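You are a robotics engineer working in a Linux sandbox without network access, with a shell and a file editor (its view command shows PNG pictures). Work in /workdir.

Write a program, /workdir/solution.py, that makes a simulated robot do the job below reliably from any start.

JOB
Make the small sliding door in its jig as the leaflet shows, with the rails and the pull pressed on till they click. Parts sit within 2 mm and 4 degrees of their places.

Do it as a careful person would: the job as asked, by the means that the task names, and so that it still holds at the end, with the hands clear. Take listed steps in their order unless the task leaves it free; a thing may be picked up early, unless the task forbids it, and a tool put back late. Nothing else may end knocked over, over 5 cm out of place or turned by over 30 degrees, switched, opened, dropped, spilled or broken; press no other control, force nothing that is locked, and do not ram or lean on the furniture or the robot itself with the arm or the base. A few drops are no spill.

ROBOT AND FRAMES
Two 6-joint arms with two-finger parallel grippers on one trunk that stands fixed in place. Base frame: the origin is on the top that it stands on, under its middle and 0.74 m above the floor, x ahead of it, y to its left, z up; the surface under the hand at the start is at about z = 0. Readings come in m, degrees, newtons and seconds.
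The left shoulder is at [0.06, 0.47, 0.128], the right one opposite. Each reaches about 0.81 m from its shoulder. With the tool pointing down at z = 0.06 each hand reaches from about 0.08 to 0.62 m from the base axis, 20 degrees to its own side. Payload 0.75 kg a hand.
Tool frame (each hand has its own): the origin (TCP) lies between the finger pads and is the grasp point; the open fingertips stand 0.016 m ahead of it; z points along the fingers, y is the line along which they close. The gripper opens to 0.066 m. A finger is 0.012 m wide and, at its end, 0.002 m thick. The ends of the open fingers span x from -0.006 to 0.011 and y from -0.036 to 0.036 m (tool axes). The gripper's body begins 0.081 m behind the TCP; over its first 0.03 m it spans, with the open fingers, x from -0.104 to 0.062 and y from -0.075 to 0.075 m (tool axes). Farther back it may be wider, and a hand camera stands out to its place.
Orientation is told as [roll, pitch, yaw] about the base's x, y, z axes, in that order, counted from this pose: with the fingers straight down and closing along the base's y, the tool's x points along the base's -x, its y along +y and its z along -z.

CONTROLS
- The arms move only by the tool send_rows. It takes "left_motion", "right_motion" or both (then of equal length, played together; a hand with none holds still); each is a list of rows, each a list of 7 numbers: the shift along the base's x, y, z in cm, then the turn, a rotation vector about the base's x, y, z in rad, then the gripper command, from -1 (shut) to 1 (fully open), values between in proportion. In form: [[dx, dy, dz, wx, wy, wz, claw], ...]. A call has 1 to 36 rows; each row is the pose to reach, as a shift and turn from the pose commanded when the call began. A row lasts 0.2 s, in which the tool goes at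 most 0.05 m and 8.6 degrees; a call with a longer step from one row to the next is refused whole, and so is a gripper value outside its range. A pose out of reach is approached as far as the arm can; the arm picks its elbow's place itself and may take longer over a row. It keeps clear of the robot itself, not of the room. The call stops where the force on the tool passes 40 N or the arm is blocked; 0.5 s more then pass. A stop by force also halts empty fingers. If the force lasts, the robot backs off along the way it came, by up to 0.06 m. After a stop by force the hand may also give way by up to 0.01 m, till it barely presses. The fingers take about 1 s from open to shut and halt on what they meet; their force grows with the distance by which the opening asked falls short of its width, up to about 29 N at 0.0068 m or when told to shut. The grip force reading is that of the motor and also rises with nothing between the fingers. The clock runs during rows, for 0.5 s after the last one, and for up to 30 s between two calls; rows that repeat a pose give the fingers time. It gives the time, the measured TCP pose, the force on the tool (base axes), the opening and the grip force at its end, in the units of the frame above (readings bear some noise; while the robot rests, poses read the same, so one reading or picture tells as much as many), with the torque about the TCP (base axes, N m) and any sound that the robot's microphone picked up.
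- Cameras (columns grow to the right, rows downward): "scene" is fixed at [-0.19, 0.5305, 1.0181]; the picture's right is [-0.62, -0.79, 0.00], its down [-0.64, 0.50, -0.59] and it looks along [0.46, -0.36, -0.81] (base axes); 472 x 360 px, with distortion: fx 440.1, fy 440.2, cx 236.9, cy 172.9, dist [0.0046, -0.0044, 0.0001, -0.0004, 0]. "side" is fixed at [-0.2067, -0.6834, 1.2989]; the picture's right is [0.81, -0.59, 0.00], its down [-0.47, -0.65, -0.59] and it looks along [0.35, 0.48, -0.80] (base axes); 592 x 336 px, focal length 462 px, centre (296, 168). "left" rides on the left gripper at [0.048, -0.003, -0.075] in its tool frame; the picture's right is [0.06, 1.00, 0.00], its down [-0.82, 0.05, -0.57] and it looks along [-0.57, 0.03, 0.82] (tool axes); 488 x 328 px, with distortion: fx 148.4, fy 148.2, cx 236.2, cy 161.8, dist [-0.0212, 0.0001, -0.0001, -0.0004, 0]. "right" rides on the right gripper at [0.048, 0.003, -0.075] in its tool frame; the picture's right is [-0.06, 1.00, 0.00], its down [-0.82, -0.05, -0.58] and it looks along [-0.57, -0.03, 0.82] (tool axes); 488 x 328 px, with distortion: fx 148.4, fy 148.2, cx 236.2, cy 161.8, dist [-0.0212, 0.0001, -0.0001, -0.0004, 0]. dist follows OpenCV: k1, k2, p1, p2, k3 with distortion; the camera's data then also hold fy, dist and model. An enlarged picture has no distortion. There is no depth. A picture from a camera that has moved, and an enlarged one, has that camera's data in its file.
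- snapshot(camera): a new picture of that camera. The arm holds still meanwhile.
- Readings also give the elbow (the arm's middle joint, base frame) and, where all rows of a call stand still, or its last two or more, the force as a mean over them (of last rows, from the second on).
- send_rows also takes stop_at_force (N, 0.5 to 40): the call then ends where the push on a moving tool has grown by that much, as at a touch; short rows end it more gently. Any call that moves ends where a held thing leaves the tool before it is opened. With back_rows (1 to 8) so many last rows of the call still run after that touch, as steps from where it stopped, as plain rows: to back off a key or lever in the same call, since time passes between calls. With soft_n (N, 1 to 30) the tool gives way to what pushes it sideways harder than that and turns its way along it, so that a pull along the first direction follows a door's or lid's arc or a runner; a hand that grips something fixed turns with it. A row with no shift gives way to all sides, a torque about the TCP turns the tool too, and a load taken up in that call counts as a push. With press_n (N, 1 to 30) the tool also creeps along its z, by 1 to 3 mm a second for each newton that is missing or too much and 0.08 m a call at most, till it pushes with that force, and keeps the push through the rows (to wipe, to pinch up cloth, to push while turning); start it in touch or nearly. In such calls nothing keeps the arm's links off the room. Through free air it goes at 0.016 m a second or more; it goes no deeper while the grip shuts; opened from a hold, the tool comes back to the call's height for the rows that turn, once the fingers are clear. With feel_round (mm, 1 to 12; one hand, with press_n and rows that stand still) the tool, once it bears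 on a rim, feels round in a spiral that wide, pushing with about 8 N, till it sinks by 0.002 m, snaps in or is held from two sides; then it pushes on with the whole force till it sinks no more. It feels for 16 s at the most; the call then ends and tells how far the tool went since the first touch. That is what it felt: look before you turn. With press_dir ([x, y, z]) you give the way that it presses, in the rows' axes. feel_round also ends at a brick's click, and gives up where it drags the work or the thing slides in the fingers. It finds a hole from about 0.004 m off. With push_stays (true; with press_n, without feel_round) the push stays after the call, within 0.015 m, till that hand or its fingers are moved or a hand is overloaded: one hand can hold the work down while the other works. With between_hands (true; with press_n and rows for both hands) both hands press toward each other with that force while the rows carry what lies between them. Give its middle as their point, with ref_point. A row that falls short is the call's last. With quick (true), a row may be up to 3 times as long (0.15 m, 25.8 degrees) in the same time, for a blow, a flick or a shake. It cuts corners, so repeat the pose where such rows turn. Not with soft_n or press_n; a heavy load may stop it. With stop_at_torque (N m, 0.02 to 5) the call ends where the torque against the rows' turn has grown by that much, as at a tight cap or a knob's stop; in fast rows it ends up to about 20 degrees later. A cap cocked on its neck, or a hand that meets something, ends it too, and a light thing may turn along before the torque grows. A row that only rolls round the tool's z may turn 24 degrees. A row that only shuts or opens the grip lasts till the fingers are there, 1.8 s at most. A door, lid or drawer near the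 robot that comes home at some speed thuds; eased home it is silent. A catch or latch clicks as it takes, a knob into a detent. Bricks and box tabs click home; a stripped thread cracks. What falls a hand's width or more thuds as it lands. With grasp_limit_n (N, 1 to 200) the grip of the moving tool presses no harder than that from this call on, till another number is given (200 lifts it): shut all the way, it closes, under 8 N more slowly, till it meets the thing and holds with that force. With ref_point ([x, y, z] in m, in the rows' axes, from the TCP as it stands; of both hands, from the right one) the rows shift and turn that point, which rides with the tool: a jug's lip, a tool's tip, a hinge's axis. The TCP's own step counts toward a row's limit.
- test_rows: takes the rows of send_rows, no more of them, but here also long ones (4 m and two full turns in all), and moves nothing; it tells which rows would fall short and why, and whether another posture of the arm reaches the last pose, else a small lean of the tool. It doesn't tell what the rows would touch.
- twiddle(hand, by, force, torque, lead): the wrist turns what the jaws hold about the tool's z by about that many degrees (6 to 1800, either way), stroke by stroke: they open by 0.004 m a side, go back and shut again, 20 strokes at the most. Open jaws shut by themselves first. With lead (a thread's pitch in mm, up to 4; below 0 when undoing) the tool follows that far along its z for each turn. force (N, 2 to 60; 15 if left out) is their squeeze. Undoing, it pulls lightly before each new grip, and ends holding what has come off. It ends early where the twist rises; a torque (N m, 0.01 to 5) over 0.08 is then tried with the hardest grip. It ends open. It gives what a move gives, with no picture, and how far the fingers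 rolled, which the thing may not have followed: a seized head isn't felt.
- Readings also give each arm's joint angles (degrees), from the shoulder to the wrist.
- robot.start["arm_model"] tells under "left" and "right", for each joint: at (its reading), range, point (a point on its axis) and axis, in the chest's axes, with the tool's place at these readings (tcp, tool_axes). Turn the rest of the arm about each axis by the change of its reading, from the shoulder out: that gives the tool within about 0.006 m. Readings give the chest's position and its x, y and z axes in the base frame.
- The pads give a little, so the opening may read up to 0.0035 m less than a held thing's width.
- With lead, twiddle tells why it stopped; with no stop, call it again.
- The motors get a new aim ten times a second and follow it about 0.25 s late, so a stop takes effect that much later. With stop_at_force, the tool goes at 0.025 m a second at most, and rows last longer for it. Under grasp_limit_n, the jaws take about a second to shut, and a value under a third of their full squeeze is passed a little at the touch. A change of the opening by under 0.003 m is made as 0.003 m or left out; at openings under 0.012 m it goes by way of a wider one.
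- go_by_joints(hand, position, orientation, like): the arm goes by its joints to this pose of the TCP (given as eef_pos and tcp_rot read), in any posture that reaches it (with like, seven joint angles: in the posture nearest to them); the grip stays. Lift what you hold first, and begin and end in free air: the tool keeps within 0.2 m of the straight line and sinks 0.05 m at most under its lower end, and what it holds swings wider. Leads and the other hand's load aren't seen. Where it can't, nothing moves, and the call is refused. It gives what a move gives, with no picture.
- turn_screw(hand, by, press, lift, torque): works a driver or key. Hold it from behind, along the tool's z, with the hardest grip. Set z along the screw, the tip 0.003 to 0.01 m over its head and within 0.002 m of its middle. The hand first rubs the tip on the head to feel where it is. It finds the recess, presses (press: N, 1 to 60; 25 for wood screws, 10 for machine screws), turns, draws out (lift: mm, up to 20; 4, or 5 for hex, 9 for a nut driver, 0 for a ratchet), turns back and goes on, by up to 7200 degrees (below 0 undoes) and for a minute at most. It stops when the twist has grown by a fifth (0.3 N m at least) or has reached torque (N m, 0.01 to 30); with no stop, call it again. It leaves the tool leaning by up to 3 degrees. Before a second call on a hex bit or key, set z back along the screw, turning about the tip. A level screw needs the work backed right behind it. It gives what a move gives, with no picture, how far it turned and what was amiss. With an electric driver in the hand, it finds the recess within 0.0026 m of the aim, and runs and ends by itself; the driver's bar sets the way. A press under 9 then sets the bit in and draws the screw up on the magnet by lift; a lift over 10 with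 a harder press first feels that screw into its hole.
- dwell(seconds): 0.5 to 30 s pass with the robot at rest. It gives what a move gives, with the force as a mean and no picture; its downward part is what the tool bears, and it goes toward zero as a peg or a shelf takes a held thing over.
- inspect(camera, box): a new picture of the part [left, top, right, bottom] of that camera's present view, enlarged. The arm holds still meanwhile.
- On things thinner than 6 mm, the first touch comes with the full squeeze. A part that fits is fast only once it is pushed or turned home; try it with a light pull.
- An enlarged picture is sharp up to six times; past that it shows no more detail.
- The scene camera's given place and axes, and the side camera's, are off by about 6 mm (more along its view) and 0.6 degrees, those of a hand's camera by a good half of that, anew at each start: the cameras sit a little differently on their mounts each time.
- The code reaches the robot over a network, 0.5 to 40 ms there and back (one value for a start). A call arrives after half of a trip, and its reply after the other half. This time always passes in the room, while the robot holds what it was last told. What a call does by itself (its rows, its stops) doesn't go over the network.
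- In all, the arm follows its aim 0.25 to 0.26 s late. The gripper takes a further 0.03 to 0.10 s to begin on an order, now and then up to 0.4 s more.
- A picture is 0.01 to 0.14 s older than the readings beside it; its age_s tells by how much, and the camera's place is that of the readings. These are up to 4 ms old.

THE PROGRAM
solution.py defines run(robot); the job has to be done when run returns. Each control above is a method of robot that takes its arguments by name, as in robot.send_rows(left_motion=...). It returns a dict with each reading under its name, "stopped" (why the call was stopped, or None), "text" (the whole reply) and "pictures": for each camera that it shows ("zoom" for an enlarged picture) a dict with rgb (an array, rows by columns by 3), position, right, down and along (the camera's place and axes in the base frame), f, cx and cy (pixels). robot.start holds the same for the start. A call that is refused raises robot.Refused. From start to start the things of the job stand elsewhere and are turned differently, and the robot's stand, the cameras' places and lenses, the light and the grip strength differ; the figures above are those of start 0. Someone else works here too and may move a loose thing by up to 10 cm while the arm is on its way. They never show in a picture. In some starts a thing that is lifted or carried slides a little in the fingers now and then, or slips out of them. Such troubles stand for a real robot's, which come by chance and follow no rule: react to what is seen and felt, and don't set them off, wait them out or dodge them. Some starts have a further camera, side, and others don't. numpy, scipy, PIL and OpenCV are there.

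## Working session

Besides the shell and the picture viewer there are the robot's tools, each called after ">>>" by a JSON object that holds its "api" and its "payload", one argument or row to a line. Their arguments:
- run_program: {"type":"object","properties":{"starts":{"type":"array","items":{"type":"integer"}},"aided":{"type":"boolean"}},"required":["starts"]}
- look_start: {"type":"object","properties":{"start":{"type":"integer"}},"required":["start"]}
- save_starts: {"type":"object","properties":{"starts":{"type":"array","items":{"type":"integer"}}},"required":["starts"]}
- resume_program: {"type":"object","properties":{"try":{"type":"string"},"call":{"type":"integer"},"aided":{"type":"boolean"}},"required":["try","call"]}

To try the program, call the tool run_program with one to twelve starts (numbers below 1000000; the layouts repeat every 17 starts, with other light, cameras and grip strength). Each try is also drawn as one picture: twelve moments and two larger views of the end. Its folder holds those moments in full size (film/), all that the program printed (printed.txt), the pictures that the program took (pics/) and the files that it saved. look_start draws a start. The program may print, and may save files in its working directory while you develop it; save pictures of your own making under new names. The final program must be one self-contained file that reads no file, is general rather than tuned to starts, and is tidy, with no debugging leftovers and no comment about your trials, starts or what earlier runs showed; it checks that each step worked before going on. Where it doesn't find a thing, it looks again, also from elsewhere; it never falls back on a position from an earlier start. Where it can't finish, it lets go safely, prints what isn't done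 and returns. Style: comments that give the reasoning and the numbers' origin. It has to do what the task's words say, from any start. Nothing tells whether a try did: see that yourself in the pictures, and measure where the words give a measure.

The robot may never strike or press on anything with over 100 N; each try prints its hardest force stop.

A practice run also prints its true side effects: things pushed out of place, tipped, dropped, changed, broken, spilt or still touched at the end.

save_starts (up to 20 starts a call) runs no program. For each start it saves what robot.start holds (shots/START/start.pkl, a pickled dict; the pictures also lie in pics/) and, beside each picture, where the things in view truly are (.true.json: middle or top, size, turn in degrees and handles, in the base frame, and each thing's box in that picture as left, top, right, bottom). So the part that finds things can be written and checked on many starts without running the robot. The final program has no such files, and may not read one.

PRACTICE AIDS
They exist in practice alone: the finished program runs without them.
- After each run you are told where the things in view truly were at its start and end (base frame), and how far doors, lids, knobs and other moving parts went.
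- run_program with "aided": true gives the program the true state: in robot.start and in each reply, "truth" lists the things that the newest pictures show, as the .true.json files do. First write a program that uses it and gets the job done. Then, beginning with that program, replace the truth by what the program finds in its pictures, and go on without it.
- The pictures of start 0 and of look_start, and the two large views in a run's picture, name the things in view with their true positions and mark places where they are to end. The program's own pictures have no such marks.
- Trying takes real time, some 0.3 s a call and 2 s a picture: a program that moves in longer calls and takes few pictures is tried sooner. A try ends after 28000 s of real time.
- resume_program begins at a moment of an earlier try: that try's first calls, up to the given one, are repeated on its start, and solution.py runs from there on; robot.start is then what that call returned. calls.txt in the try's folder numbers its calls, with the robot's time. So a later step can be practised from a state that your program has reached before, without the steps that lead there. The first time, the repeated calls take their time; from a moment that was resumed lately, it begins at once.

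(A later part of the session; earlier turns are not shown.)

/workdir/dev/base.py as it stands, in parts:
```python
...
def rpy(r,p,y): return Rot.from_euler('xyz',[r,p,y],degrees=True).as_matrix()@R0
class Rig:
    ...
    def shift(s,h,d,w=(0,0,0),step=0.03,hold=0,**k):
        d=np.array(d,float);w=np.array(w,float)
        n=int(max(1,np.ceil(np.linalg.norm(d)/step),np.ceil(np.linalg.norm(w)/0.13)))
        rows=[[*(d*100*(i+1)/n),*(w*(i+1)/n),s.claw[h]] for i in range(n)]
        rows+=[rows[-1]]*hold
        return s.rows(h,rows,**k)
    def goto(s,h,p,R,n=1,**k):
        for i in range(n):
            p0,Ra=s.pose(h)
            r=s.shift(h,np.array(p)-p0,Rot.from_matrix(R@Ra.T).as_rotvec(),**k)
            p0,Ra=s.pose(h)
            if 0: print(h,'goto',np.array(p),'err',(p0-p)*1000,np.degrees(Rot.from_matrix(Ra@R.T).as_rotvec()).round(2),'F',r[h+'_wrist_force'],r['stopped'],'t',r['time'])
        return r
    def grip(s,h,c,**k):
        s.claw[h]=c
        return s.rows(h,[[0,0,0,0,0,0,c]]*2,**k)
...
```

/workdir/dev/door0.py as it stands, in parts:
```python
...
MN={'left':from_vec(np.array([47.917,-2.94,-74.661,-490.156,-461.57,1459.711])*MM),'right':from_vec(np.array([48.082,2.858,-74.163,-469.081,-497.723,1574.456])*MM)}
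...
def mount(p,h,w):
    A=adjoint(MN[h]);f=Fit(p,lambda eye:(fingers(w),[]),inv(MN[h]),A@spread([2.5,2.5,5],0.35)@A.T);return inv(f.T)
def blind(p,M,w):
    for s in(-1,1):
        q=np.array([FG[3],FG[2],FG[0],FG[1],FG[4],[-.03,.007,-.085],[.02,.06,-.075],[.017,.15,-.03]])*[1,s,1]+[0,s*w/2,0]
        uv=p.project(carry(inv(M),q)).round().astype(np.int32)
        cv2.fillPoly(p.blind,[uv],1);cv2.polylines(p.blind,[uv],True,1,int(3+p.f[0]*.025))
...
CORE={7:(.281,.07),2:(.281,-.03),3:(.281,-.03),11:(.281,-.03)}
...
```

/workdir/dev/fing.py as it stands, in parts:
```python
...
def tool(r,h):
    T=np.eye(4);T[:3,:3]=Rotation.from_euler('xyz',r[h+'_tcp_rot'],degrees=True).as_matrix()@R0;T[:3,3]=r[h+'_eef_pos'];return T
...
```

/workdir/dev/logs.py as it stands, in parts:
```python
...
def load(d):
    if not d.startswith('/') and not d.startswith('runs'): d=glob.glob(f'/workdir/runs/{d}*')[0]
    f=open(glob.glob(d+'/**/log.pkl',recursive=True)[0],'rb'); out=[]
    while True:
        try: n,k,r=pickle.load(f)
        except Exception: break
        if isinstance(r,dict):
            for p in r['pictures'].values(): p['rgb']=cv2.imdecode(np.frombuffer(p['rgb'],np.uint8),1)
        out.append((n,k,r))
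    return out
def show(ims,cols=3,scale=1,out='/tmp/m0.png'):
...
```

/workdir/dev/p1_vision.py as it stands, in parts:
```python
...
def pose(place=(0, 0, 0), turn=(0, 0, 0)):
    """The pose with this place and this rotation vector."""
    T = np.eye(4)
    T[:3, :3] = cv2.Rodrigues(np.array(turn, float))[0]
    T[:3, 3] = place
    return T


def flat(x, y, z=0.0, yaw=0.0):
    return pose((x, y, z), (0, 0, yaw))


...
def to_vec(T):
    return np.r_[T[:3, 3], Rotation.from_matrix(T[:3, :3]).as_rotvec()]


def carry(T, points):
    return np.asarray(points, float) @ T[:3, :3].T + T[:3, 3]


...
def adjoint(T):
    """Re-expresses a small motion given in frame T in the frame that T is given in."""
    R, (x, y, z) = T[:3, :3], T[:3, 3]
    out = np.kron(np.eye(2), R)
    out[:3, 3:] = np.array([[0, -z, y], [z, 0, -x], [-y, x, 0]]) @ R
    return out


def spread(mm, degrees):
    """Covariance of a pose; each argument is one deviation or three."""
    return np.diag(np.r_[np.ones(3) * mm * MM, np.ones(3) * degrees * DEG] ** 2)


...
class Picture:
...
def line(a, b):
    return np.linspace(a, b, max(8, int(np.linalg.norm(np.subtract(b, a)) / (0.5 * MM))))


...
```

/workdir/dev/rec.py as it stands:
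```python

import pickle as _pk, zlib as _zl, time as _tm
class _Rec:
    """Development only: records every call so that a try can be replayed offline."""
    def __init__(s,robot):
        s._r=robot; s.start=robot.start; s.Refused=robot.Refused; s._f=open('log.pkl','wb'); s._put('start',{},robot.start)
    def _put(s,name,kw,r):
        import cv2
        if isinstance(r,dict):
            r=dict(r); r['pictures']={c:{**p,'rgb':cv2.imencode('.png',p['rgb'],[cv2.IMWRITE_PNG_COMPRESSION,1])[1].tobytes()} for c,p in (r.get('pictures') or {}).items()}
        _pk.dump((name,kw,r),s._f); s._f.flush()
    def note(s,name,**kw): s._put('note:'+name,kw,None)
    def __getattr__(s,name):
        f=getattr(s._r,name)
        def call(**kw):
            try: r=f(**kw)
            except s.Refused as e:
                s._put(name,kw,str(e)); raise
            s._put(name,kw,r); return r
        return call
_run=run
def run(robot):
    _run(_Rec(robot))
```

```bash
cd /workdir/dev && sed -i 's/^geo=dict.*/geo=dict(jl=.166,jw=.0878,jz=.013,cz=.018,hx=.0951,hr=.0124,fz=.014,cl=.15,cw=.0718,gap=.002)/' door0.py && export OMP_NUM_THREADS=1 && python3 door0.py >/dev/null; cat > arm0.py <<'E'
from door0 import *
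out=pickle.load(open('/tmp/doorfits.pkl','rb'))
np.set_printoptions(precision=2)
def chain(m,q):
    T=np.eye(4);T[2,3]=.128;ax=[];pt=[]
    for i in (0,1,3,4,5,6):
        a=np.array(m['axis'][i]);a/=np.linalg.norm(a);p=np.array(m['point'][i])
        ax.append(T[:3,:3]@a);pt.append(carry(T,p))
        T=T@pose(p,a*(q[i]-m['at'][i])*DEG)@pose(-p)
    return np.array(ax),np.array(pt),carry(T,m['tcp'])
data={}
for st in out:
    am=pickle.load(open(f'../shots/{st}/start.pkl','rb'))['arm_model'];D=flat(*CORE[st],0,np.pi/2)
    for r,h,f,M in out[st]:
        if f.picture.f[0]>150 or f.hits<40: continue
        true=D@inv(f.T)@inv(M);read=f.picture.given@inv(MN[h]);q=r[h+'_joint angles']
        ax,pt,tcp=chain(am[h],q)
        J=np.c_[np.cross(ax,read[:3,3]-pt),ax].T
        e=np.r_[true[:3,3]-read[:3,3],to_vec(true@inv(read))[3:]]
        A=np.kron(np.eye(2),true[:3,:3])@adjoint(M@f.T)
        data.setdefault((st,h),[]).append((np.array(q)[[0,1,3,4,5,6]],J,e,A@f.cov@A.T,read,ax,pt,tcp-np.array(r[h+'_eef_pos'])))
pickle.dump(data,open('/tmp/arm.pkl','wb'))
if __name__=='__main__':
  for key in((7,'right'),(2,'left')):
    print(key)
    for q,J,e,C,read,ax,pt,dd in data[key][:20]:
        print(q.round().astype(int),'e',(e*U).round(1),'sd',(np.sqrt(np.diag(C))*U).round(1)[[2,3,4]],'dq',np.linalg.solve(J,e)/DEG)
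E
python3 arm0.py
```

```text
(7, 'right')
[ 45  -9 106   1  83 -15] e [-1.4  1.9 -2.4  2.   1.3 -3.8] sd [3.3 0.3 0.5] dq [-1.08 -0.23  0.72  2.37 -1.01  2.38]
[ 52   3 102   1  76 -38] e [-3.3 -0.9  0.1  1.7  1.4 -4.1] sd [0.6 0.1 0.2] dq [-0.85 -0.89  1.12  2.23 -0.81  2.69]
[ 59  17  92   0  71 -32] e [-2.2 -1.6 -0.4  1.6  1.5 -4.3] sd [0.3 0.1 0.2] dq [-0.84 -0.82  1.32  2.25 -1.14  2.74]
[ 67  31  76   0  72 -23] e [-2.  -2.4 -0.4  1.4  1.6 -4.2] sd [0.2 0.1 0.2] dq [-0.7  -1.05  1.89  2.11 -1.54  2.88]
[ 58  34  72   0  74 -32] e [-0.7 -2.4  0.2  1.6  1.4 -4.2] sd [0.3 0.  0.2] dq [-0.88 -0.98  1.69  2.16 -1.35  2.71]
[ 60  32  78  12  54 -35] e [ 1.3 -2.3  1.5  1.4  2.3 -4.3] sd [0.1 0.1 0.2] dq [-0.82 -0.79  1.42  2.2  -1.18  2.66]
[ 65  34  55   0  90 -26] e [-1.8 -1.2  0.2  1.5  1.8 -3.4] sd [0.2 0.1 0.2] dq [-0.71 -1.07  1.83  2.18 -1.35  2.75]
[61 28 70 -1 84 16] e [-2.9 -1.1  0.2  1.7  1.3 -3.8] sd [0.3 0.2 0.5] dq [-0.61 -1.12  1.78  2.06 -1.44  2.91]
[61 27 69 -1 85 61] e [-3.  -0.6 -0.4  1.8  1.4 -3.7] sd [0.3 0.1 0.2] dq [-0.61 -1.    1.68  2.17 -1.44  2.85]
[57 20 90  0 70 57] e [-2.7 -0.8  0.1  1.8  1.1 -4.2] sd [1.3 0.2 0.7] dq [-0.58 -0.95  1.48  1.95 -1.43  2.99]
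[50 25 73 16 94 50] e [-2.2  0.7  2.2  0.9  1.2 -4. ] sd [0.4 0.1 0.1] dq [-0.68 -0.96  1.39  2.15 -1.2   2.88]
[51  9 99 15 58 45] e [-1.4 -0.8  1.8  1.8  1.9 -4.3] sd [0.4 0.1 0.2] dq [-0.62 -0.97  1.41  2.12 -1.34  2.89]
[69  8 96  0 76 69] e [-4.2 -1.1 -1.6  1.5  1.6 -4. ] sd [0.8 0.1 0.2] dq [-0.51 -0.92  1.55  2.07 -1.48  3.03]
[ 69 -10 118   0  72  24] e [-4.5 -0.6 -2.4  1.4  1.6 -4.2] sd [1.5 0.1 0.2] dq [-0.59 -0.79  1.31  2.14 -1.33  2.96]
[ 65 -31 133   1  78   4] e [-5.4  0.6 -1.5  1.5  1.7 -3.9] sd [1.7 0.1 0.2] dq [-0.68 -0.82  0.85  2.2  -0.67  2.79]
[ 25 -27 131   0  77 -66] e [-3.1  2.1  0.   2.1  0.2 -4.2] sd [1.2 0.1 0.2] dq [-1.06 -0.96  0.69  2.06 -0.45  2.61]
[ 27   2 103   0  74 -83] e [-0.5 -0.6  0.2  2.3  0.4 -4.2] sd [1.3 0.1 0.2] dq [-1.26 -0.58  0.72  2.28 -0.81  2.34]
[ 45  21  82   0  77 -75] e [-1.6 -1.5 -0.1  2.   1.  -4.2] sd [1.  0.1 0.2] dq [-0.92 -0.94  1.47  2.19 -1.28  2.77]
[ 46  -8 104  -1  84 -14] e [-3.6  1.2  0.3  1.8  1.1 -3.8] sd [1.3 0.2 0.4] dq [-0.68 -0.65  0.61  2.05 -0.46  2.91]
[ 59  16  94   0  70 -31] e [-1.9 -1.8 -0.2  1.6  1.7 -4.3] sd [0.3 0.1 0.2] dq [-0.96 -0.75  1.18  2.38 -0.94  2.51]
(2, 'left')
[ 44  -9 105   1  84 -15] e [ 0.1 -2.9  0.3  0.9 -2.1 -1.8] sd [1.2 0.2 0.4] dq [ 1.7  -0.19  0.13 -2.08 -0.82  0.1 ]
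[ 52   3 102   0  76 -38] e [ 0.3 -2.9 -0.1  0.5 -1.8 -2.2] sd [0.6 0.1 0.3] dq [ 1.19 -0.01  0.02 -1.79 -0.75 -0.55]
[ 59  18  91   0  72 -31] e [-1.  -3.8 -0.4  0.1 -1.8 -2.3] sd [0.2 0.1 0.2] dq [ 1.11 -0.02  0.11 -1.69 -0.92 -0.65]
[ 67  31  78   0  71 -23] e [-2.6 -4.5 -0.7 -0.2 -2.  -2.4] sd [0.2 0.  0.1] dq [ 1.19 -0.    0.16 -1.84 -1.14 -0.58]
[ 58  34  72   0  74 -32] e [-1.5 -3.9 -0.7  0.2 -1.9 -2.1] sd [0.2 0.1 0.1] dq [ 1.04 -0.07  0.27 -1.76 -1.08 -0.59]
[ 60  32  78  12  54 -36] e [-3.4 -4.  -1.3  0.  -2.4 -2.2] sd [0.2 0.1 0.2] dq [ 1.13 -0.05  0.33 -1.91 -1.33 -0.7 ]
[ 65  34  55   0  90 -25] e [-2.  -4.2 -0.3 -0.1 -2.  -1.6] sd [0.2 0.1 0.2] dq [ 1.07 -0.03  0.14 -1.75 -1.   -0.58]
[61 28 69 -1 85 15] e [-2.2 -4.2 -0.5  0.1 -2.1 -1.9] sd [0.2 0.1 0.3] dq [ 1.24 -0.21  0.44 -1.9  -1.24 -0.43]
[61 26 70 -1 84 61] e [-2.2 -4.6 -0.2 -0.  -2.2 -1.9] sd [0.3 0.1 0.1] dq [ 1.28 -0.22  0.42 -1.93 -1.32 -0.38]
[57 20 91  0 69 58] e [-1.5 -5.7 -0.3  1.1 -2.2 -2.4] sd [0.4 0.4 0.3] dq [ 1.67  0.59 -0.86 -2.6   0.05  0.2 ]
[50 24 73 16 94 50] e [-2.1 -2.5 -2.5  0.  -2.3 -1.5] sd [0.3 0.1 0.2] dq [ 1.2  -0.6   0.94 -1.82 -1.71 -0.59]
[51  9 99 15 58 45] e [-2.  -3.4 -0.6  0.4 -2.4 -2. ] sd [0.4 0.1 0.2] dq [ 1.33 -0.21  0.3  -2.04 -1.31 -0.36]
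[70  8 96  0 75 69] e [-1.6 -4.3 -0.3 -0.6 -2.1 -2.2] sd [0.8 0.2 0.2] dq [ 1.33 -0.2   0.35 -1.84 -1.47 -0.4 ]
[ 69 -10 118   0  73  25] e [-0.6 -5.  -1.6 -0.4 -2.2 -2.2] sd [1.2 0.1 0.2] dq [ 1.78  0.16  0.15 -2.   -1.51  0.16]
[ 65 -32 133   0  78   5] e [ 1.7 -4.6 -0.9 -0.3 -2.1 -2.1] sd [1.5 0.1 0.2] dq [ 1.94  0.23  0.03 -1.77 -1.41  0.18]
[ 24 -26 131   0  76 -66] e [ 0.6  1.9  2.6  1.6 -1.8 -2.2] sd [1.  0.1 0.2] dq [ 1.6  -0.91  0.13 -2.29 -0.2   0.01]
[ 27   2 103   0  74 -82] e [-0.4  0.2  1.5  1.5 -1.8 -2. ] sd [1.2 0.1 0.2] dq [ 1.16 -0.73  0.61 -2.21 -0.8  -0.22]
[ 45  21  82   0  77 -76] e [-0.  -2.8 -1.7  0.7 -1.7 -2.1] sd [1.  0.1 0.2] dq [ 0.97 -0.02  0.36 -1.69 -1.06 -0.7 ]
[ 45  -7 104   0  84 -15] e [-0.  -1.9 -0.1  0.5 -2.  -1.9] sd [1.  0.1 0.4] dq [ 1.38 -0.45  0.51 -1.81 -1.13 -0.26]
[ 59  16  93   0  71 -30] e [-1.4 -3.7 -0.3  0.1 -2.  -2.3] sd [0.2 0.1 0.2] dq [ 1.27 -0.14  0.27 -1.92 -1.08 -0.43]
```

```bash
cd /workdir/dev && cat > arm1.py <<'E'
import pickle,numpy as np
from scipy.linalg import block_diag
from scipy.optimize import minimize
np.set_printoptions(precision=2,suppress=True,linewidth=200)
data=pickle.load(open('/tmp/arm.pkl','rb'));U=np.r_[[1000]*3,[57.2958]*3];D=np.pi/180
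def feats(q,J,e,C,read,ax,pt,dd):
    tcp=read[:3,3];R=read[:3,:3]
    masses=[((pt[1]+pt[2])/2,1.2,1),((pt[2]+pt[4])/2,1.0,2),((pt[4]+tcp)/2,0.8,4)]
    tau=np.array([sum(m*9.8*np.cross(c-pt[j],[0,0,-1])@ax[j] for c,m,k in masses if k>=j) for j in range(6)])
    u1=(pt[2]-pt[1]);u2=pt[4]-pt[2]
    Z=np.zeros((3,3));sk=lambda v:np.cross(np.eye(3),v)
    return dict(off=J*D,gain=J*D*((q-[50,10,90,0,78,0])*D),grav=J*D*tau/np.array([1,7,4,1,1,1]),back=J*D*np.tanh(tau*10),base=np.r_[np.eye(3),Z]*1e-3,tilt=np.r_[-sk(tcp-pt[0]),np.eye(3)]*D,
       link=np.r_[np.c_[u1,u2]/.3,np.zeros((3,2))]*1e-3,tp=np.r_[R,Z]*1e-3,tr=np.r_[Z,R]*D)
F={k:[feats(*d) for d in v] for k,v in data.items()}
names=list(F[(7,'right')][0])
def nll(x,pr=False):
    s=np.exp(x);t=0
    for k,v in data.items():
        A=np.vstack([np.hstack([f[n]*s[i] for i,n in enumerate(names)]) for f in F[k]]);y=np.concatenate([d[2] for d in v])
        N=block_diag(*[d[3]*s[-3]**2+np.diag(np.r_[[s[-2]*1e-3]*3,[s[-1]*D]*3]**2) for d in v]);S=A@A.T+N
        a=np.linalg.solve(S,y);t+=.5*(y@a+np.linalg.slogdet(S)[1])
        if pr:
            w=A.T@a;print(k,'off',w[:6]*s[0],'gain',w[6:12]*s[1],'grav',w[12:18]*s[2])
    return t
r=minimize(nll,np.log([1.5,.3,.3,.1,1,.1,1,.5,.2,1,.3,.05]),method='L-BFGS-B',bounds=[(-6,3)]*12)
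print(dict(zip(names+['covscale','mm','deg'],np.exp(r.x).round(3).tolist())));nll(r.x,True)
print(np.abs([d[7] for v in data.values() for d in v]).max(0)*1000)
E
export OMP_NUM_THREADS=1; python3 arm1.py
```

```text
{'off': 1.691, 'gain': 0.002, 'grav': 0.271, 'back': 0.002, 'base': 2.358, 'tilt': 0.335, 'link': 0.015, 'tp': 0.859, 'tr': 0.119, 'covscale': 2.372, 'mm': 1.033, 'deg': 0.178}
(7, 'right') off [-0.72 -0.19  0.58  2.38 -0.98  2.74] gain [ 0. -0. -0. -0. -0. -0.] grav [ 0.   -0.04 -0.05  0.02  0.03  0.  ]
(7, 'left') off [-0.26 -0.05 -0.17  0.72  0.06 -1.22] gain [ 0. -0.  0. -0. -0. -0.] grav [ 0.   -0.06 -0.02  0.06  0.03  0.  ]
(2, 'right') off [-0.22 -0.54 -0.21  0.79  0.51 -2.1 ] gain [ 0.  0.  0. -0. -0. -0.] grav [ 0.   -0.03 -0.02 -0.01  0.02  0.  ]
(2, 'left') off [ 0.67  0.01 -0.21 -1.9  -0.95 -1.  ] gain [ 0.  0. -0. -0. -0. -0.] grav [ 0.    0.   -0.05  0.02 -0.01  0.  ]
(3, 'right') off [-0.84 -1.52  1.32  3.52 -2.35 -1.19] gain [ 0.  0. -0. -0. -0. -0.] grav [ 0.    0.59 -0.06  0.1  -0.07  0.  ]
(3, 'left') off [-1.18 -1.07  0.21  3.5   2.52 -2.68] gain [ 0.  0. -0. -0.  0. -0.] grav [ 0.    0.13 -0.06  0.   -0.4   0.  ]
(11, 'right') off [ 0.06 -0.56  0.37 -0.28 -0.82  0.49] gain [ 0.  0. -0. -0. -0. -0.] grav [ 0.    0.01 -0.01  0.04 -0.01  0.  ]
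(11, 'left') off [-0.66 -0.81  0.82  2.46 -0.86  6.47] gain [ 0.  0.  0. -0. -0. -0.] grav [ 0.    0.36 -0.02  0.13  0.01  0.  ]
[0.86 0.6  0.83]
```

```bash
cd /workdir && cat dev/base.py > solution.py; cat >> solution.py <<'E'
def run(robot):
    g=Rig(robot);h='right'
    def snap(tag):
        robot.note('tag',tag=tag); robot.snapshot(camera=h)
    g.goto(h,[0.28,-0.1,0.15],rpy(0,0,90))
    robot.note('tag',tag='mount');robot.inspect(camera=h,box=[110,100,370,275])
    g.goto(h,[0.28,0.0,0.06],rpy(0,0,90));snap('arrive')
    for i in range(4): g.shift(h,[0,0,0]);snap('hold1')
    for i in range(3): g.shift(h,[0,0,0],hold=5);snap('hold6')
    for i in range(3): g.last.update(robot.dwell(seconds=2));snap('dwell')
    for d in ([5,0,0],[-5,0,0],[0,5,0],[0,-5,0],[0,0,5],[0,0,-5]):
        g.shift(h,np.array(d)*1e-3,step=0.001);snap(f'slow{d}')
        g.shift(h,[0,0,0],hold=5);snap('hold6')
    for d in ([1,0,0],[-1,0,0],[0,1,0],[0,-1,0],[0,0,1],[0,0,-1],[0,0,0],[0,0,0]):
        d=np.array(d)*0.1
        rows=[[*(d+[0,0,z]),0,0,0,1] for z in (1.0,1.0,0.8,0.6,0.4,0.2,0.1,0)]
        g.rows(h,rows);snap(f'hop{d*10}')
    for d in ([1,0,0],[-1,0,0],[0,1,0],[0,-1,0],[0,0,1],[0,0,-1],[0,0,0],[0,0,0]):
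        d=np.array(d)*0.1
        rows=[[*(d+a*np.array([.3,.25,.3])*s),0,0,0,1] for a,s in zip((1,.85,.7,.55,.4,.25,.12,0),(1,-1)*4)]
        g.rows(h,rows);snap(f'dither{d*10}')
    g.grip(h,0.3)
    r=g.shift(h,[0,0,-0.04],stop_at_force=6,step=0.002);snap('touch')
    g.shift(h,[0,0,0],hold=3);snap('hold')
    for i in range(3): g.shift(h,[0,0,-0.004],step=0.002);snap('down4')
    g.shift(h,[0,0,0],hold=10);snap('hold10')
    g.last.update(robot.dwell(seconds=2));snap('dwell')
    for i in range(4): g.shift(h,[0,0,0.004],step=0.002);snap('up4')
    for n in (3,10,25):
        r=g.shift(h,[0,0,0],hold=10,press_n=n);snap(f'press{n}');print([l for l in r['text'].split('\n') if not l.startswith(('left','right_','chest'))])
        g.shift(h,[0,0,0],hold=1);snap('hold')
    for i in range(3): g.shift(h,[0,0,0.004],step=0.002);snap('up4')
E
cat dev/rec.py >> solution.py; cat > dev/fine.py <<'E'
from door0 import *
import sys
np.set_printoptions(precision=1)
L=load(sys.argv[1]);h='right';D=flat(.281,.07,0,np.pi/2);T0=None
for n,k,r in L:
    if n=='note:tag': tag=k['tag']
    elif n in('send_rows','dwell'): last=r
    elif n=='inspect': M=mount(Picture(r['pictures']['zoom']),h,.0659)
    elif n=='snapshot':
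        p=Picture(r['pictures'][h]);blind(p,M,last[h+'_width']);C=p.given@inv(MN[h])@M;T=inv(C)@D;A=adjoint(inv(T));f=Fit(p,door,T,A@spread(6,3)@A.T)
        true=D@inv(f.T)@inv(M);read=p.given@inv(MN[h]);rd=tool(last,h)
        e=np.r_[true[:3,3]-read[:3,3],to_vec(true@inv(read))[3:]]*U
        if T0 is None: T0=e
        print(f'{tag:20s}',(rd[:3,3]-[.28,0,.06])*1000,(np.array(last[h+'_tcp_rot'])-[0,0,90]),'F',last[h+'_wrist_force'],'cam-rd',(read-rd)[:3,3]*1000,'true-cam',(e-T0)[:3],((e-T0)[3:]*100).astype(int))
E
```

```text
(no output)
```

>>> {"api": "run_program", "payload": {
  "starts": [7],
  "aided": true
}}

```text
start 7: the program ran to its end; ended at 110 s after 121 calls; force stops 0; side effects: fs core is still touched; picture: runs/007_start7/film.png
truly, at the start (base frame, m): red blossom strip middle [0.235, 0.401, 0.018], turned -95.0 degrees; blue wave strip middle [0.222, -0.251, 0.018], turned -92.0 degrees; long black rail middle [0.107, 0.168, 0.006], turned 74.0 degrees; short black rail middle [0.339, -0.147, 0.006], turned -151.0 degrees; long black rail middle [0.499, 0.413, 0.006], turned -146.0 degrees; short black rail middle [0.429, -0.189, 0.006], turned 9.0 degrees; brass pull middle [0.096, -0.171, 0.007], turned 68.0 degrees
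truly, at the end (base frame, m): red blossom strip middle [0.235, 0.401, 0.018], turned -95.0 degrees; blue wave strip middle [0.222, -0.251, 0.018], turned -92.0 degrees; long black rail middle [0.107, 0.168, 0.006], turned 74.0 degrees; short black rail middle [0.339, -0.147, 0.006], turned -151.0 degrees; long black rail middle [0.499, 0.413, 0.006], turned -146.0 degrees; short black rail middle [0.429, -0.189, 0.006], turned 9.0 degrees; brass pull middle [0.096, -0.171, 0.007], turned 68.0 degrees; sliding door core middle [0.281, 0.07, 0.015], turned -90.0 degrees; strip rest middle [0.235, 0.401, 0.008], turned -97.0 degrees; door leaflet middle [0.604, 0.065, 0.133], turned -85.0 degrees
['time: 98.3', "right joints allow a turn about the tool's z of: [200.0, -150.0]"]
['time: 102.1', "right joints allow a turn about the tool's z of: [200.0, -150.0]"]
['time: 105.9', "right joints allow a turn about the tool's z of: [200.0, -150.0]"]
```

```bash
cd /workdir/dev && OMP_NUM_THREADS=1 python3 fine.py 007 | tr -s ' '
```

```text
arrive [-3.1 -1.4 -1.8] [0.1 0.4 0.5] F [-3.0, -5.9, 0.2] cam-rd [-0.3 0.8 -0.3] true-cam [0. 0. 0.] [0 0 0]
hold1 [-2.5 -0.4 -1.6] [0. 0.3 0.5] F [-2.2, -5.6, 0.1] cam-rd [-0.5 0.9 0. ] true-cam [ 0.2 0.7 -1.2] [ 2 1 -1]
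hold1 [-2.4 -0.3 -1.6] [0. 0.3 0.5] F [-2.7, -6.0, -0.1] cam-rd [-0.6 0.9 0.1] true-cam [ 0.2 0.7 -1.1] [3 0 0]
hold1 [-2.4 -0.2 -1.5] [0. 0.2 0.5] F [-2.4, -6.1, 0.1] cam-rd [-0.6 0.9 -0. ] true-cam [ 0.4 0.7 -1.1] [0 5 0]
hold1 [-2.4 -0.1 -1.5] [0. 0.2 0.5] F [-2.3, -4.2, 0.4] cam-rd [-0.5 1. -0. ] true-cam [ 0.3 0.7 -1.2] [0 5 1]
hold6 [-2.3 0.1 -1.3] [-0.1 0.2 0.5] F [-2.6, -5.2, -0.3] cam-rd [-0.6 1. -0.2] true-cam [ 0.3 0.7 -1.1] [4 2 2]
hold6 [-2.2 0.3 -1.3] [-0.1 0.2 0.5] F [-1.6, -3.5, 0.3] cam-rd [-0.5 0.9 -0.2] true-cam [ 0.2 0.8 -1.2] [5 2 1]
hold6 [-2.1 0.5 -1.4] [-0.1 0.2 0.5] F [-1.6, -3.9, 0.3] cam-rd [-0.6 0.9 -0.1] true-cam [ 0.3 0.7 -1.2] [4 9 1]
dwell [-2.1 0.7 -1.4] [-0.1 0.1 0.5] F [-1.2, -4.0, 0.3] cam-rd [-0.5 1. -0.1] true-cam [ 0.2 0.7 -1.2] [6 2 1]
dwell [-2. 0.8 -1.5] [-0.1 0.1 0.5] F [-1.8, -2.7, 0.2] cam-rd [-0.6 1. -0.1] true-cam [ 0.1 0.8 -1.2] [ 8 -2 1]
dwell [-2. 1. -1.6] [-0.1 0.1 0.5] F [-1.4, -2.4, 1.1] cam-rd [-0.5 0.8 -0.1] true-cam [ 0.2 0.9 -1.3] [ 3 0 -1]
slow[5, 0, 0] [ 2.4 1.3 -0.6] [-0.2 0. 0.4] F [-2.3, -5.4, -0.6] cam-rd [-0.3 0.5 -0.1] true-cam [ 0.3 1. -1.2] [7 0 1]
hold6 [ 2.6 1.4 -0.6] [-0.2 0. 0.4] F [-1.9, -4.4, 0.2] cam-rd [-0.4 0.5 -0.1] true-cam [ 0.4 1. -1.2] [6 4 2]
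slow[-5, 0, 0] [ 1.6 1.9 -0.6] [-0.2 0. 0.4] F [0.0, 1.8, 1.6] cam-rd [-0.3 0.8 -0.1] true-cam [ 0.4 0.8 -1. ] [ 5 0 -2]
hold6 [ 1.4 1.8 -0.9] [-0.2 0. 0.4] F [0.6, 1.0, 1.2] cam-rd [-0.3 0.9 -0.2] true-cam [ 0.4 0.8 -1. ] [6 5 1]
slow[0, 5, 0] [-0.1 5.7 -1. ] [-0.2 0. 0.4] F [-2.0, -6.9, -0.4] cam-rd [0. 0.8 0.1] true-cam [-0.2 1.4 -1.4] [0 2 3]
hold6 [-0.1 6. -0.9] [-0.2 0. 0.4] F [-1.9, -6.1, -0.3] cam-rd [0. 0.8 0.1] true-cam [-0.1 1.2 -1.3] [0 7 5]
slow[0, -5, 0] [-1.2 3.4 -5.7] [0. 0.4 0.5] F [2.0, 4.3, 0.1] cam-rd [-0.5 0.9 0.2] true-cam [ 0.3 0.8 -1.3] [0 2 0]
hold6 [-1.2 3.2 -5.8] [0. 0.4 0.5] F [1.3, 4.5, 0.7] cam-rd [-0.4 1. 0.1] true-cam [ 0.1 0.7 -1.3] [ 3 -1 0]
slow[0, 0, 5] [-2.1 1.6 -5.8] [0.2 0.9 0.5] F [-0.2, -1.8, -1.5] cam-rd [-0.1 1. 0.1] true-cam [ 0.1 0.7 -1. ] [0 1 0]
hold6 [-2. 1.7 -5.3] [0.2 0.9 0.5] F [-1.1, -1.5, -1.6] cam-rd [-0. 1. 0.1] true-cam [ 0.1 0.6 -1. ] [ 1 -1 0]
slow[0, 0, -5] [-1. 3.1 -4.7] [0. 0.4 0.5] F [1.0, 2.6, 1.3] cam-rd [-0.3 0.9 -0.2] true-cam [ 0. 0.9 -1.2] [ 4 -2 0]
hold6 [-1. 3. -4.8] [0. 0.4 0.5] F [1.4, 3.0, 0.3] cam-rd [-0.3 0.9 -0.2] true-cam [ 0.1 0.9 -1.1] [ 3 -3 -3]
hop[1. 0. 0.] [ 0.4 3.6 -3.3] [-0.1 0.2 0.5] F [0.7, 1.9, 0.3] cam-rd [-0.1 0.7 -0. ] true-cam [-0.1 0.9 -1.1] [ 3 -3 1]
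hop[-1. 0. 0.] [ 0.3 3.3 -2.8] [-0.1 0.3 0.5] F [-0.4, 1.3, -0.2] cam-rd [-0.2 0.6 -0. ] true-cam [ 0. 1. -1.2] [ 4 -2 2]
hop[0. 1. 0.] [ 0.5 3.9 -1.4] [-0.1 0.2 0.5] F [1.1, 0.9, 1.0] cam-rd [-0.3 0.7 -0.1] true-cam [ 0.3 1. -1. ] [8 3 0]
hop[ 0. -1. 0.] [-0.2 2.4 -4.7] [0. 0.4 0.5] F [2.7, 4.7, 0.2] cam-rd [-0.1 0.9 0. ] true-cam [-0.1 0.9 -1.1] [ 1 -9 -2]
hop[0. 0. 1.] [ 0. 2.1 -3.4] [0. 0.5 0.5] F [-0.8, 1.8, 1.0] cam-rd [-0.4 1.1 -0.1] true-cam [ 0. 0.8 -1.2] [ 5 -4 0]
hop[ 0. 0. -1.] [ 0.1 3.1 -2.9] [-0.1 0.3 0.5] F [1.4, 5.1, 1.4] cam-rd [-0.1 0.8 -0.1] true-cam [-0.1 0.9 -1. ] [ 3 -5 2]
hop[0. 0. 0.] [-0.1 2.7 -3.3] [-0.1 0.4 0.5] F [1.1, 4.5, 0.5] cam-rd [-0. 0.8 -0.1] true-cam [-0. 0.9 -1. ] [ 5 -1 1]
hop[0. 0. 0.] [-0.2 2.3 -4. ] [-0.1 0.3 0.5] F [1.9, 4.1, 1.0] cam-rd [-0.3 0.6 -0.1] true-cam [ 0.2 1.4 -0.9] [ 7 -8 0]
dither[1. 0. 0.] [-0.3 2.1 -4.2] [0. 0.4 0.5] F [-0.7, -1.1, -0.4] cam-rd [-0.3 0.6 0. ] true-cam [ 0.2 1.1 -1.4] [5 3 0]
dither[-1. 0. 0.] [-0.2 1.7 -5. ] [0. 0.4 0.5] F [-0.4, -1.5, 0.3] cam-rd [-0.4 0.8 0.3] true-cam [ 0.1 1.1 -1.4] [ 3 -2 0]
dither[0. 1. 0.] [ 0. 2.2 -3.9] [-0.1 0.3 0.5] F [-0.5, -2.2, -0.4] cam-rd [-0.4 0.9 0.3] true-cam [ 0.1 1.2 -1.4] [ 0 -9 0]
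dither[ 0. -1. 0.] [-0.4 1.5 -4.7] [0. 0.5 0.5] F [-0.3, -1.3, 0.2] cam-rd [-0.3 1.1 -0.1] true-cam [ 0.2 0.8 -1. ] [ 1 -1 -1]
dither[0. 0. 1.] [-0.1 1.6 -4.3] [0. 0.5 0.5] F [-0.4, 0.9, 0.3] cam-rd [-0.7 1. 0.1] true-cam [ 0.2 0.9 -1.2] [ 3 -5 0]
dither[ 0. 0. -1.] [-0.7 0.9 -6.2] [0. 0.6 0.5] F [-2.2, -3.4, -0.5] cam-rd [-0.3 0.9 0.1] true-cam [ 0.2 0.9 -1.3] [ 2 -1 -5]
dither[0. 0. 0.] [ 0.3 2. -3.9] [-0.1 0.3 0.5] F [0.1, 1.7, -0.1] cam-rd [-0.2 1.2 0. ] true-cam [-0. 0.9 -1.4] [ 4 -8 -1]
dither[0. 0. 0.] [ 0.2 1.3 -5. ] [0. 0.5 0.5] F [-2.6, -4.2, -1.3] cam-rd [-0.5 1.2 -0. ] true-cam [ 0.1 0.7 -1.2] [ 2 -1 0]
touch [ 0.7 3.3 -29. ] [-0.4 -0.4 0.4] F [-0.7, 1.8, 2.1] cam-rd [-0.2 0.9 0.2] true-cam [ 0.4 0.3 -1.2] [ -1 10 -14]
hold [ 0.7 3.3 -28.9] [-0.4 -0.4 0.4] F [0.5, 1.1, 0.2] cam-rd [-0.2 0.9 0.1] true-cam [ 0.4 0.2 -1.2] [ -1 13 -12]
down4 [ 1.2 4.6 -28.7] [-0.6 -0.8 0.4] F [0.9, 1.7, 1.9] cam-rd [-0.4 0.9 -0.2] true-cam [ 0.7 -0. -1.1] [ 5 16 -10]
down4 [ 1.6 5.3 -28.9] [-0.7 -1.1 0.3] F [0.7, 1.6, 10.4] cam-rd [-0.2 0.7 -0.1] true-cam [ 0.4 0.2 -1.1] [ 3 15 -8]
down4 [ 1.9 5.8 -28.9] [-0.9 -1.5 0.1] F [-0.2, -0.7, 13.7] cam-rd [-0.4 1. -0. ] true-cam [ 0.8 0.2 -1.2] [ 4 17 -15]
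hold10 [ 2. 5.9 -28.9] [-0.9 -1.5 0.1] F [-0.3, -1.0, 14.0] cam-rd [-0.4 1. -0.1] true-cam [ 0.7 -0.2 -1.1] [ 7 16 -13]
dwell [ 1.9 5.9 -28.9] [-1. -1.5 0.1] F [-0.9, -0.5, 12.7] cam-rd [-0.4 0.9 -0. ] true-cam [ 0.7 -0. -1.2] [ 8 12 -13]
up4 [ 1.9 5.9 -28.9] [-1. -1.6 0.1] F [0.1, 2.0, 7.0] cam-rd [-0.4 0.9 -0. ] true-cam [ 0.7 0.1 -1.2] [ 6 19 -11]
up4 [ 1.6 5.5 -28.9] [-0.9 -1.4 0.8] F [0.3, 1.2, 3.2] cam-rd [-0.3 0.9 0.1] true-cam [ 0.5 0.1 -1.3] [ 7 12 -14]
up4 [ 0.3 2.8 -28.9] [-0.5 -0.5 0.8] F [-1.5, -4.0, -0.8] cam-rd [-0.3 0.7 0.1] true-cam [ 0.4 0.7 -1.2] [ -1 11 -12]
up4 [ -0.3 1.6 -28.3] [-0.3 -0.2 0.7] F [-2.0, -3.0, -1.6] cam-rd [-0.1 0.8 -0.1] true-cam [ 0.4 0.7 -1.1] [ 0 7 -17]
press3 [ 1.5 5.7 -28.9] [-0.9 -1.4 0.4] F [0.4, 0.1, 4.0] cam-rd [-0.3 0.8 -0. ] true-cam [ 0.7 0.4 -1.2] [ 4 17 -10]
hold [ 1.5 5.7 -28.9] [-0.9 -1.3 0.4] F [-0.2, 0.2, 3.6] cam-rd [-0.4 0.8 -0. ] true-cam [ 0.8 0.2 -1.1] [ 6 17 -11]
press10 [ 1.6 5.7 -28.9] [-0.9 -1.4 0.3] F [0.1, -0.6, 10.1] cam-rd [-0.4 0.8 -0.1] true-cam [ 0.8 0.5 -1.1] [ 4 12 -13]
hold [ 1.6 5.8 -28.9] [-0.9 -1.4 0.3] F [-0.1, -0.6, 10.2] cam-rd [-0.4 0.7 -0.1] true-cam [ 0.8 0.5 -1.2] [ 3 18 -13]
press25 [ 3.7 10.1 -29.1] [-1.7 -3. 0. ] F [-2.5, -5.4, 27.0] cam-rd [-0.2 0.8 0.2] true-cam [ 0.8 0.7 -1.3] [ 7 18 -14]
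hold [ 3.7 10.1 -29.1] [-1.7 -3. 0. ] F [-3.5, -4.8, 27.4] cam-rd [-0.2 0.8 0.1] true-cam [ 0.7 0.5 -1.2] [ 9 19 -14]
up4 [ 3.7 10.2 -29.1] [-1.7 -3. 0. ] F [-2.1, -3.4, 19.6] cam-rd [-0.2 0.7 0.1] true-cam [ 0.7 0.5 -1.2] [ 8 18 -14]
up4 [ 3.7 10.1 -29. ] [-1.7 -3. 0.1] F [-1.5, -2.1, 14.7] cam-rd [-0.2 0.7 0.1] true-cam [ 0.8 0.8 -1.3] [ 6 20 -18]
up4 [ 3.3 9.6 -29. ] [-1.6 -2.7 0.9] F [-0.2, -0.4, 10.4] cam-rd [-0. 0.9 -0.1] true-cam [ 0.4 0.7 -1.1] [ 1 6 -15]
```

```bash
cd /workdir/dev && cat > stiff.py <<'E'
from door0 import *
import matplotlib; matplotlib.use('Agg'); import matplotlib.pyplot as plt
E
python3 -c "import matplotlib" ; cat > stiff.py <<'E'
from door0 import *
def chain(m,q):
    T=np.eye(4);T[2,3]=.128;ax=[];pt=[]
    for i in (0,1,3,4,5,6):
        a=np.array(m['axis'][i]);a/=np.linalg.norm(a);p=np.array(m['point'][i])
        ax.append(T[:3,:3]@a);pt.append(carry(T,p))
        T=T@pose(p,a*(q[i]-m['at'][i])*DEG)@pose(-p)
    return np.array(ax),np.array(pt),carry(T,m['tcp'])
def raw(d):
    f=open(d+'/log.pkl','rb')
    while True:
        try: yield pickle.load(f)
        except EOFError: return
def series(d):
    L=list(raw(d));st=L[0][2];out={}
    for h in('left','right'):
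        cmd=tool(st,h);o=[]
        for n,k,r in L:
            if n=='send_rows' and h+'_motion' in k:
                if r['stopped'] or 'stop_at_force' in k: break
                row=np.array(k[h+'_motion'][-1]);cmd[:3,3]+=row[:3]/100;cmd[:3,:3]=pose(turn=row[3:6])[:3,:3]@cmd[:3,:3]
                rd=tool(r,h);ax,pt,_=chain(st['arm_model'][h],r[h+'_joint angles']);J=np.c_[np.cross(ax,rd[:3,3]-pt),ax].T
                e=np.r_[cmd[:3,3]-rd[:3,3],to_vec(cmd@inv(rd))[3:]]
                o.append(np.r_[np.linalg.solve(J,e)/DEG,-J.T@np.r_[r[h+'_wrist_force'],r[h+'_moment']],e*U,np.array(r[h+'_joint angles'])[[0,1,3,4,5,6]]])
        if o: out[h]=np.array(o)
    return out
def scat(xs,ys,xl,yl,S=300,col=None):
    im=np.full((S,S,3),255,np.uint8);cv2.line(im,(S//2,0),(S//2,S),(200,200,200));cv2.line(im,(0,S//2),(S,S//2),(200,200,200));cv2.rectangle(im,(0,0),(S-1,S-1),(0,0,0))
    for k,(x,y) in enumerate(zip(xs,ys)):
        for a,b in zip(x,y): cv2.circle(im,(int(S/2+a/xl*S/2),int(S/2-b/yl*S/2)),2,[(255,0,0),(0,160,0),(0,0,255),(0,0,0),(200,0,200)][k%5],-1)
    cv2.putText(im,f'x+-{xl:.2g} y+-{yl:.2g}',(3,12),0,.4,(0,0,0));return im
if __name__=='__main__':
    S=[series('/workdir/runs/007_start7')['right'],series('/workdir/runs/005_start7')['right'],series('/workdir/runs/005_start2')['left'],series('/workdir/runs/005_start3')['right']]
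    show([scat([s[:,j] for s in S],[s[:,6+j] for s in S],2.5,max(np.abs(s[:,6+j]).max() for s in S)*1.1,400) for j in range(6)])
    np.set_printoptions(precision=1);print(S[1][:22,12:18].T)
E
OMP_NUM_THREADS=1 python3 stiff.py
```

```text
[[-1.4  0.8  0.   0.4 -1.4  0.5 -0.7 -2.5  0.3  1.1 -0.1  0.7 -1.  -1.  -3.2 -2.8  0.9 -0.6 -0.3 -2.9  1.5  1. ]
 [ 1.8  3.3  2.9  8.3  2.7  3.4  2.7  1.9  1.2  1.3 -0.   0.5  0.5  4.4  0.7 -2.9 -0.3  3.5  0.8 -1.9  5.4  4.6]
 [-3.2  0.8  1.2  0.7  0.   0.9 14.1 -0.6 11.7 14.4  7.   1.8  8.   1.5  1.5 -2.1 -2.4  1.2  3.1  2.3  2.9  2.9]
 [ 0.6  0.1 -0.1  0.2 -0.1 -0.   1.4 -0.2  1.2  2.2  2.1  0.8  1.5  1.   0.8 -0.3 -0.3 -0.6  0.  -0.   0.2  0.1]
 [ 0.  -0.4 -0.9 -0.9 -0.4 -0.5 -1.  -0.7 -0.4 -0.4  0.   0.5 -0.5  0.4  0.4  0.2 -1.2 -1.1 -1.1 -0.4 -0.5 -0.5]
 [-0.1  0.4  0.4 -0.2 -0.4 -0.1  0.  -0.2 -0.3 -0.2 -0.   0.1  0.6 -0.1  0.2  0.1  0.1  0.3  0.   0.   0.1  0.1]]Traceback (most recent call last):
  File "<string>", line 1, in <module>
    import matplotlib
ModuleNotFoundError: No module named 'matplotlib'
```

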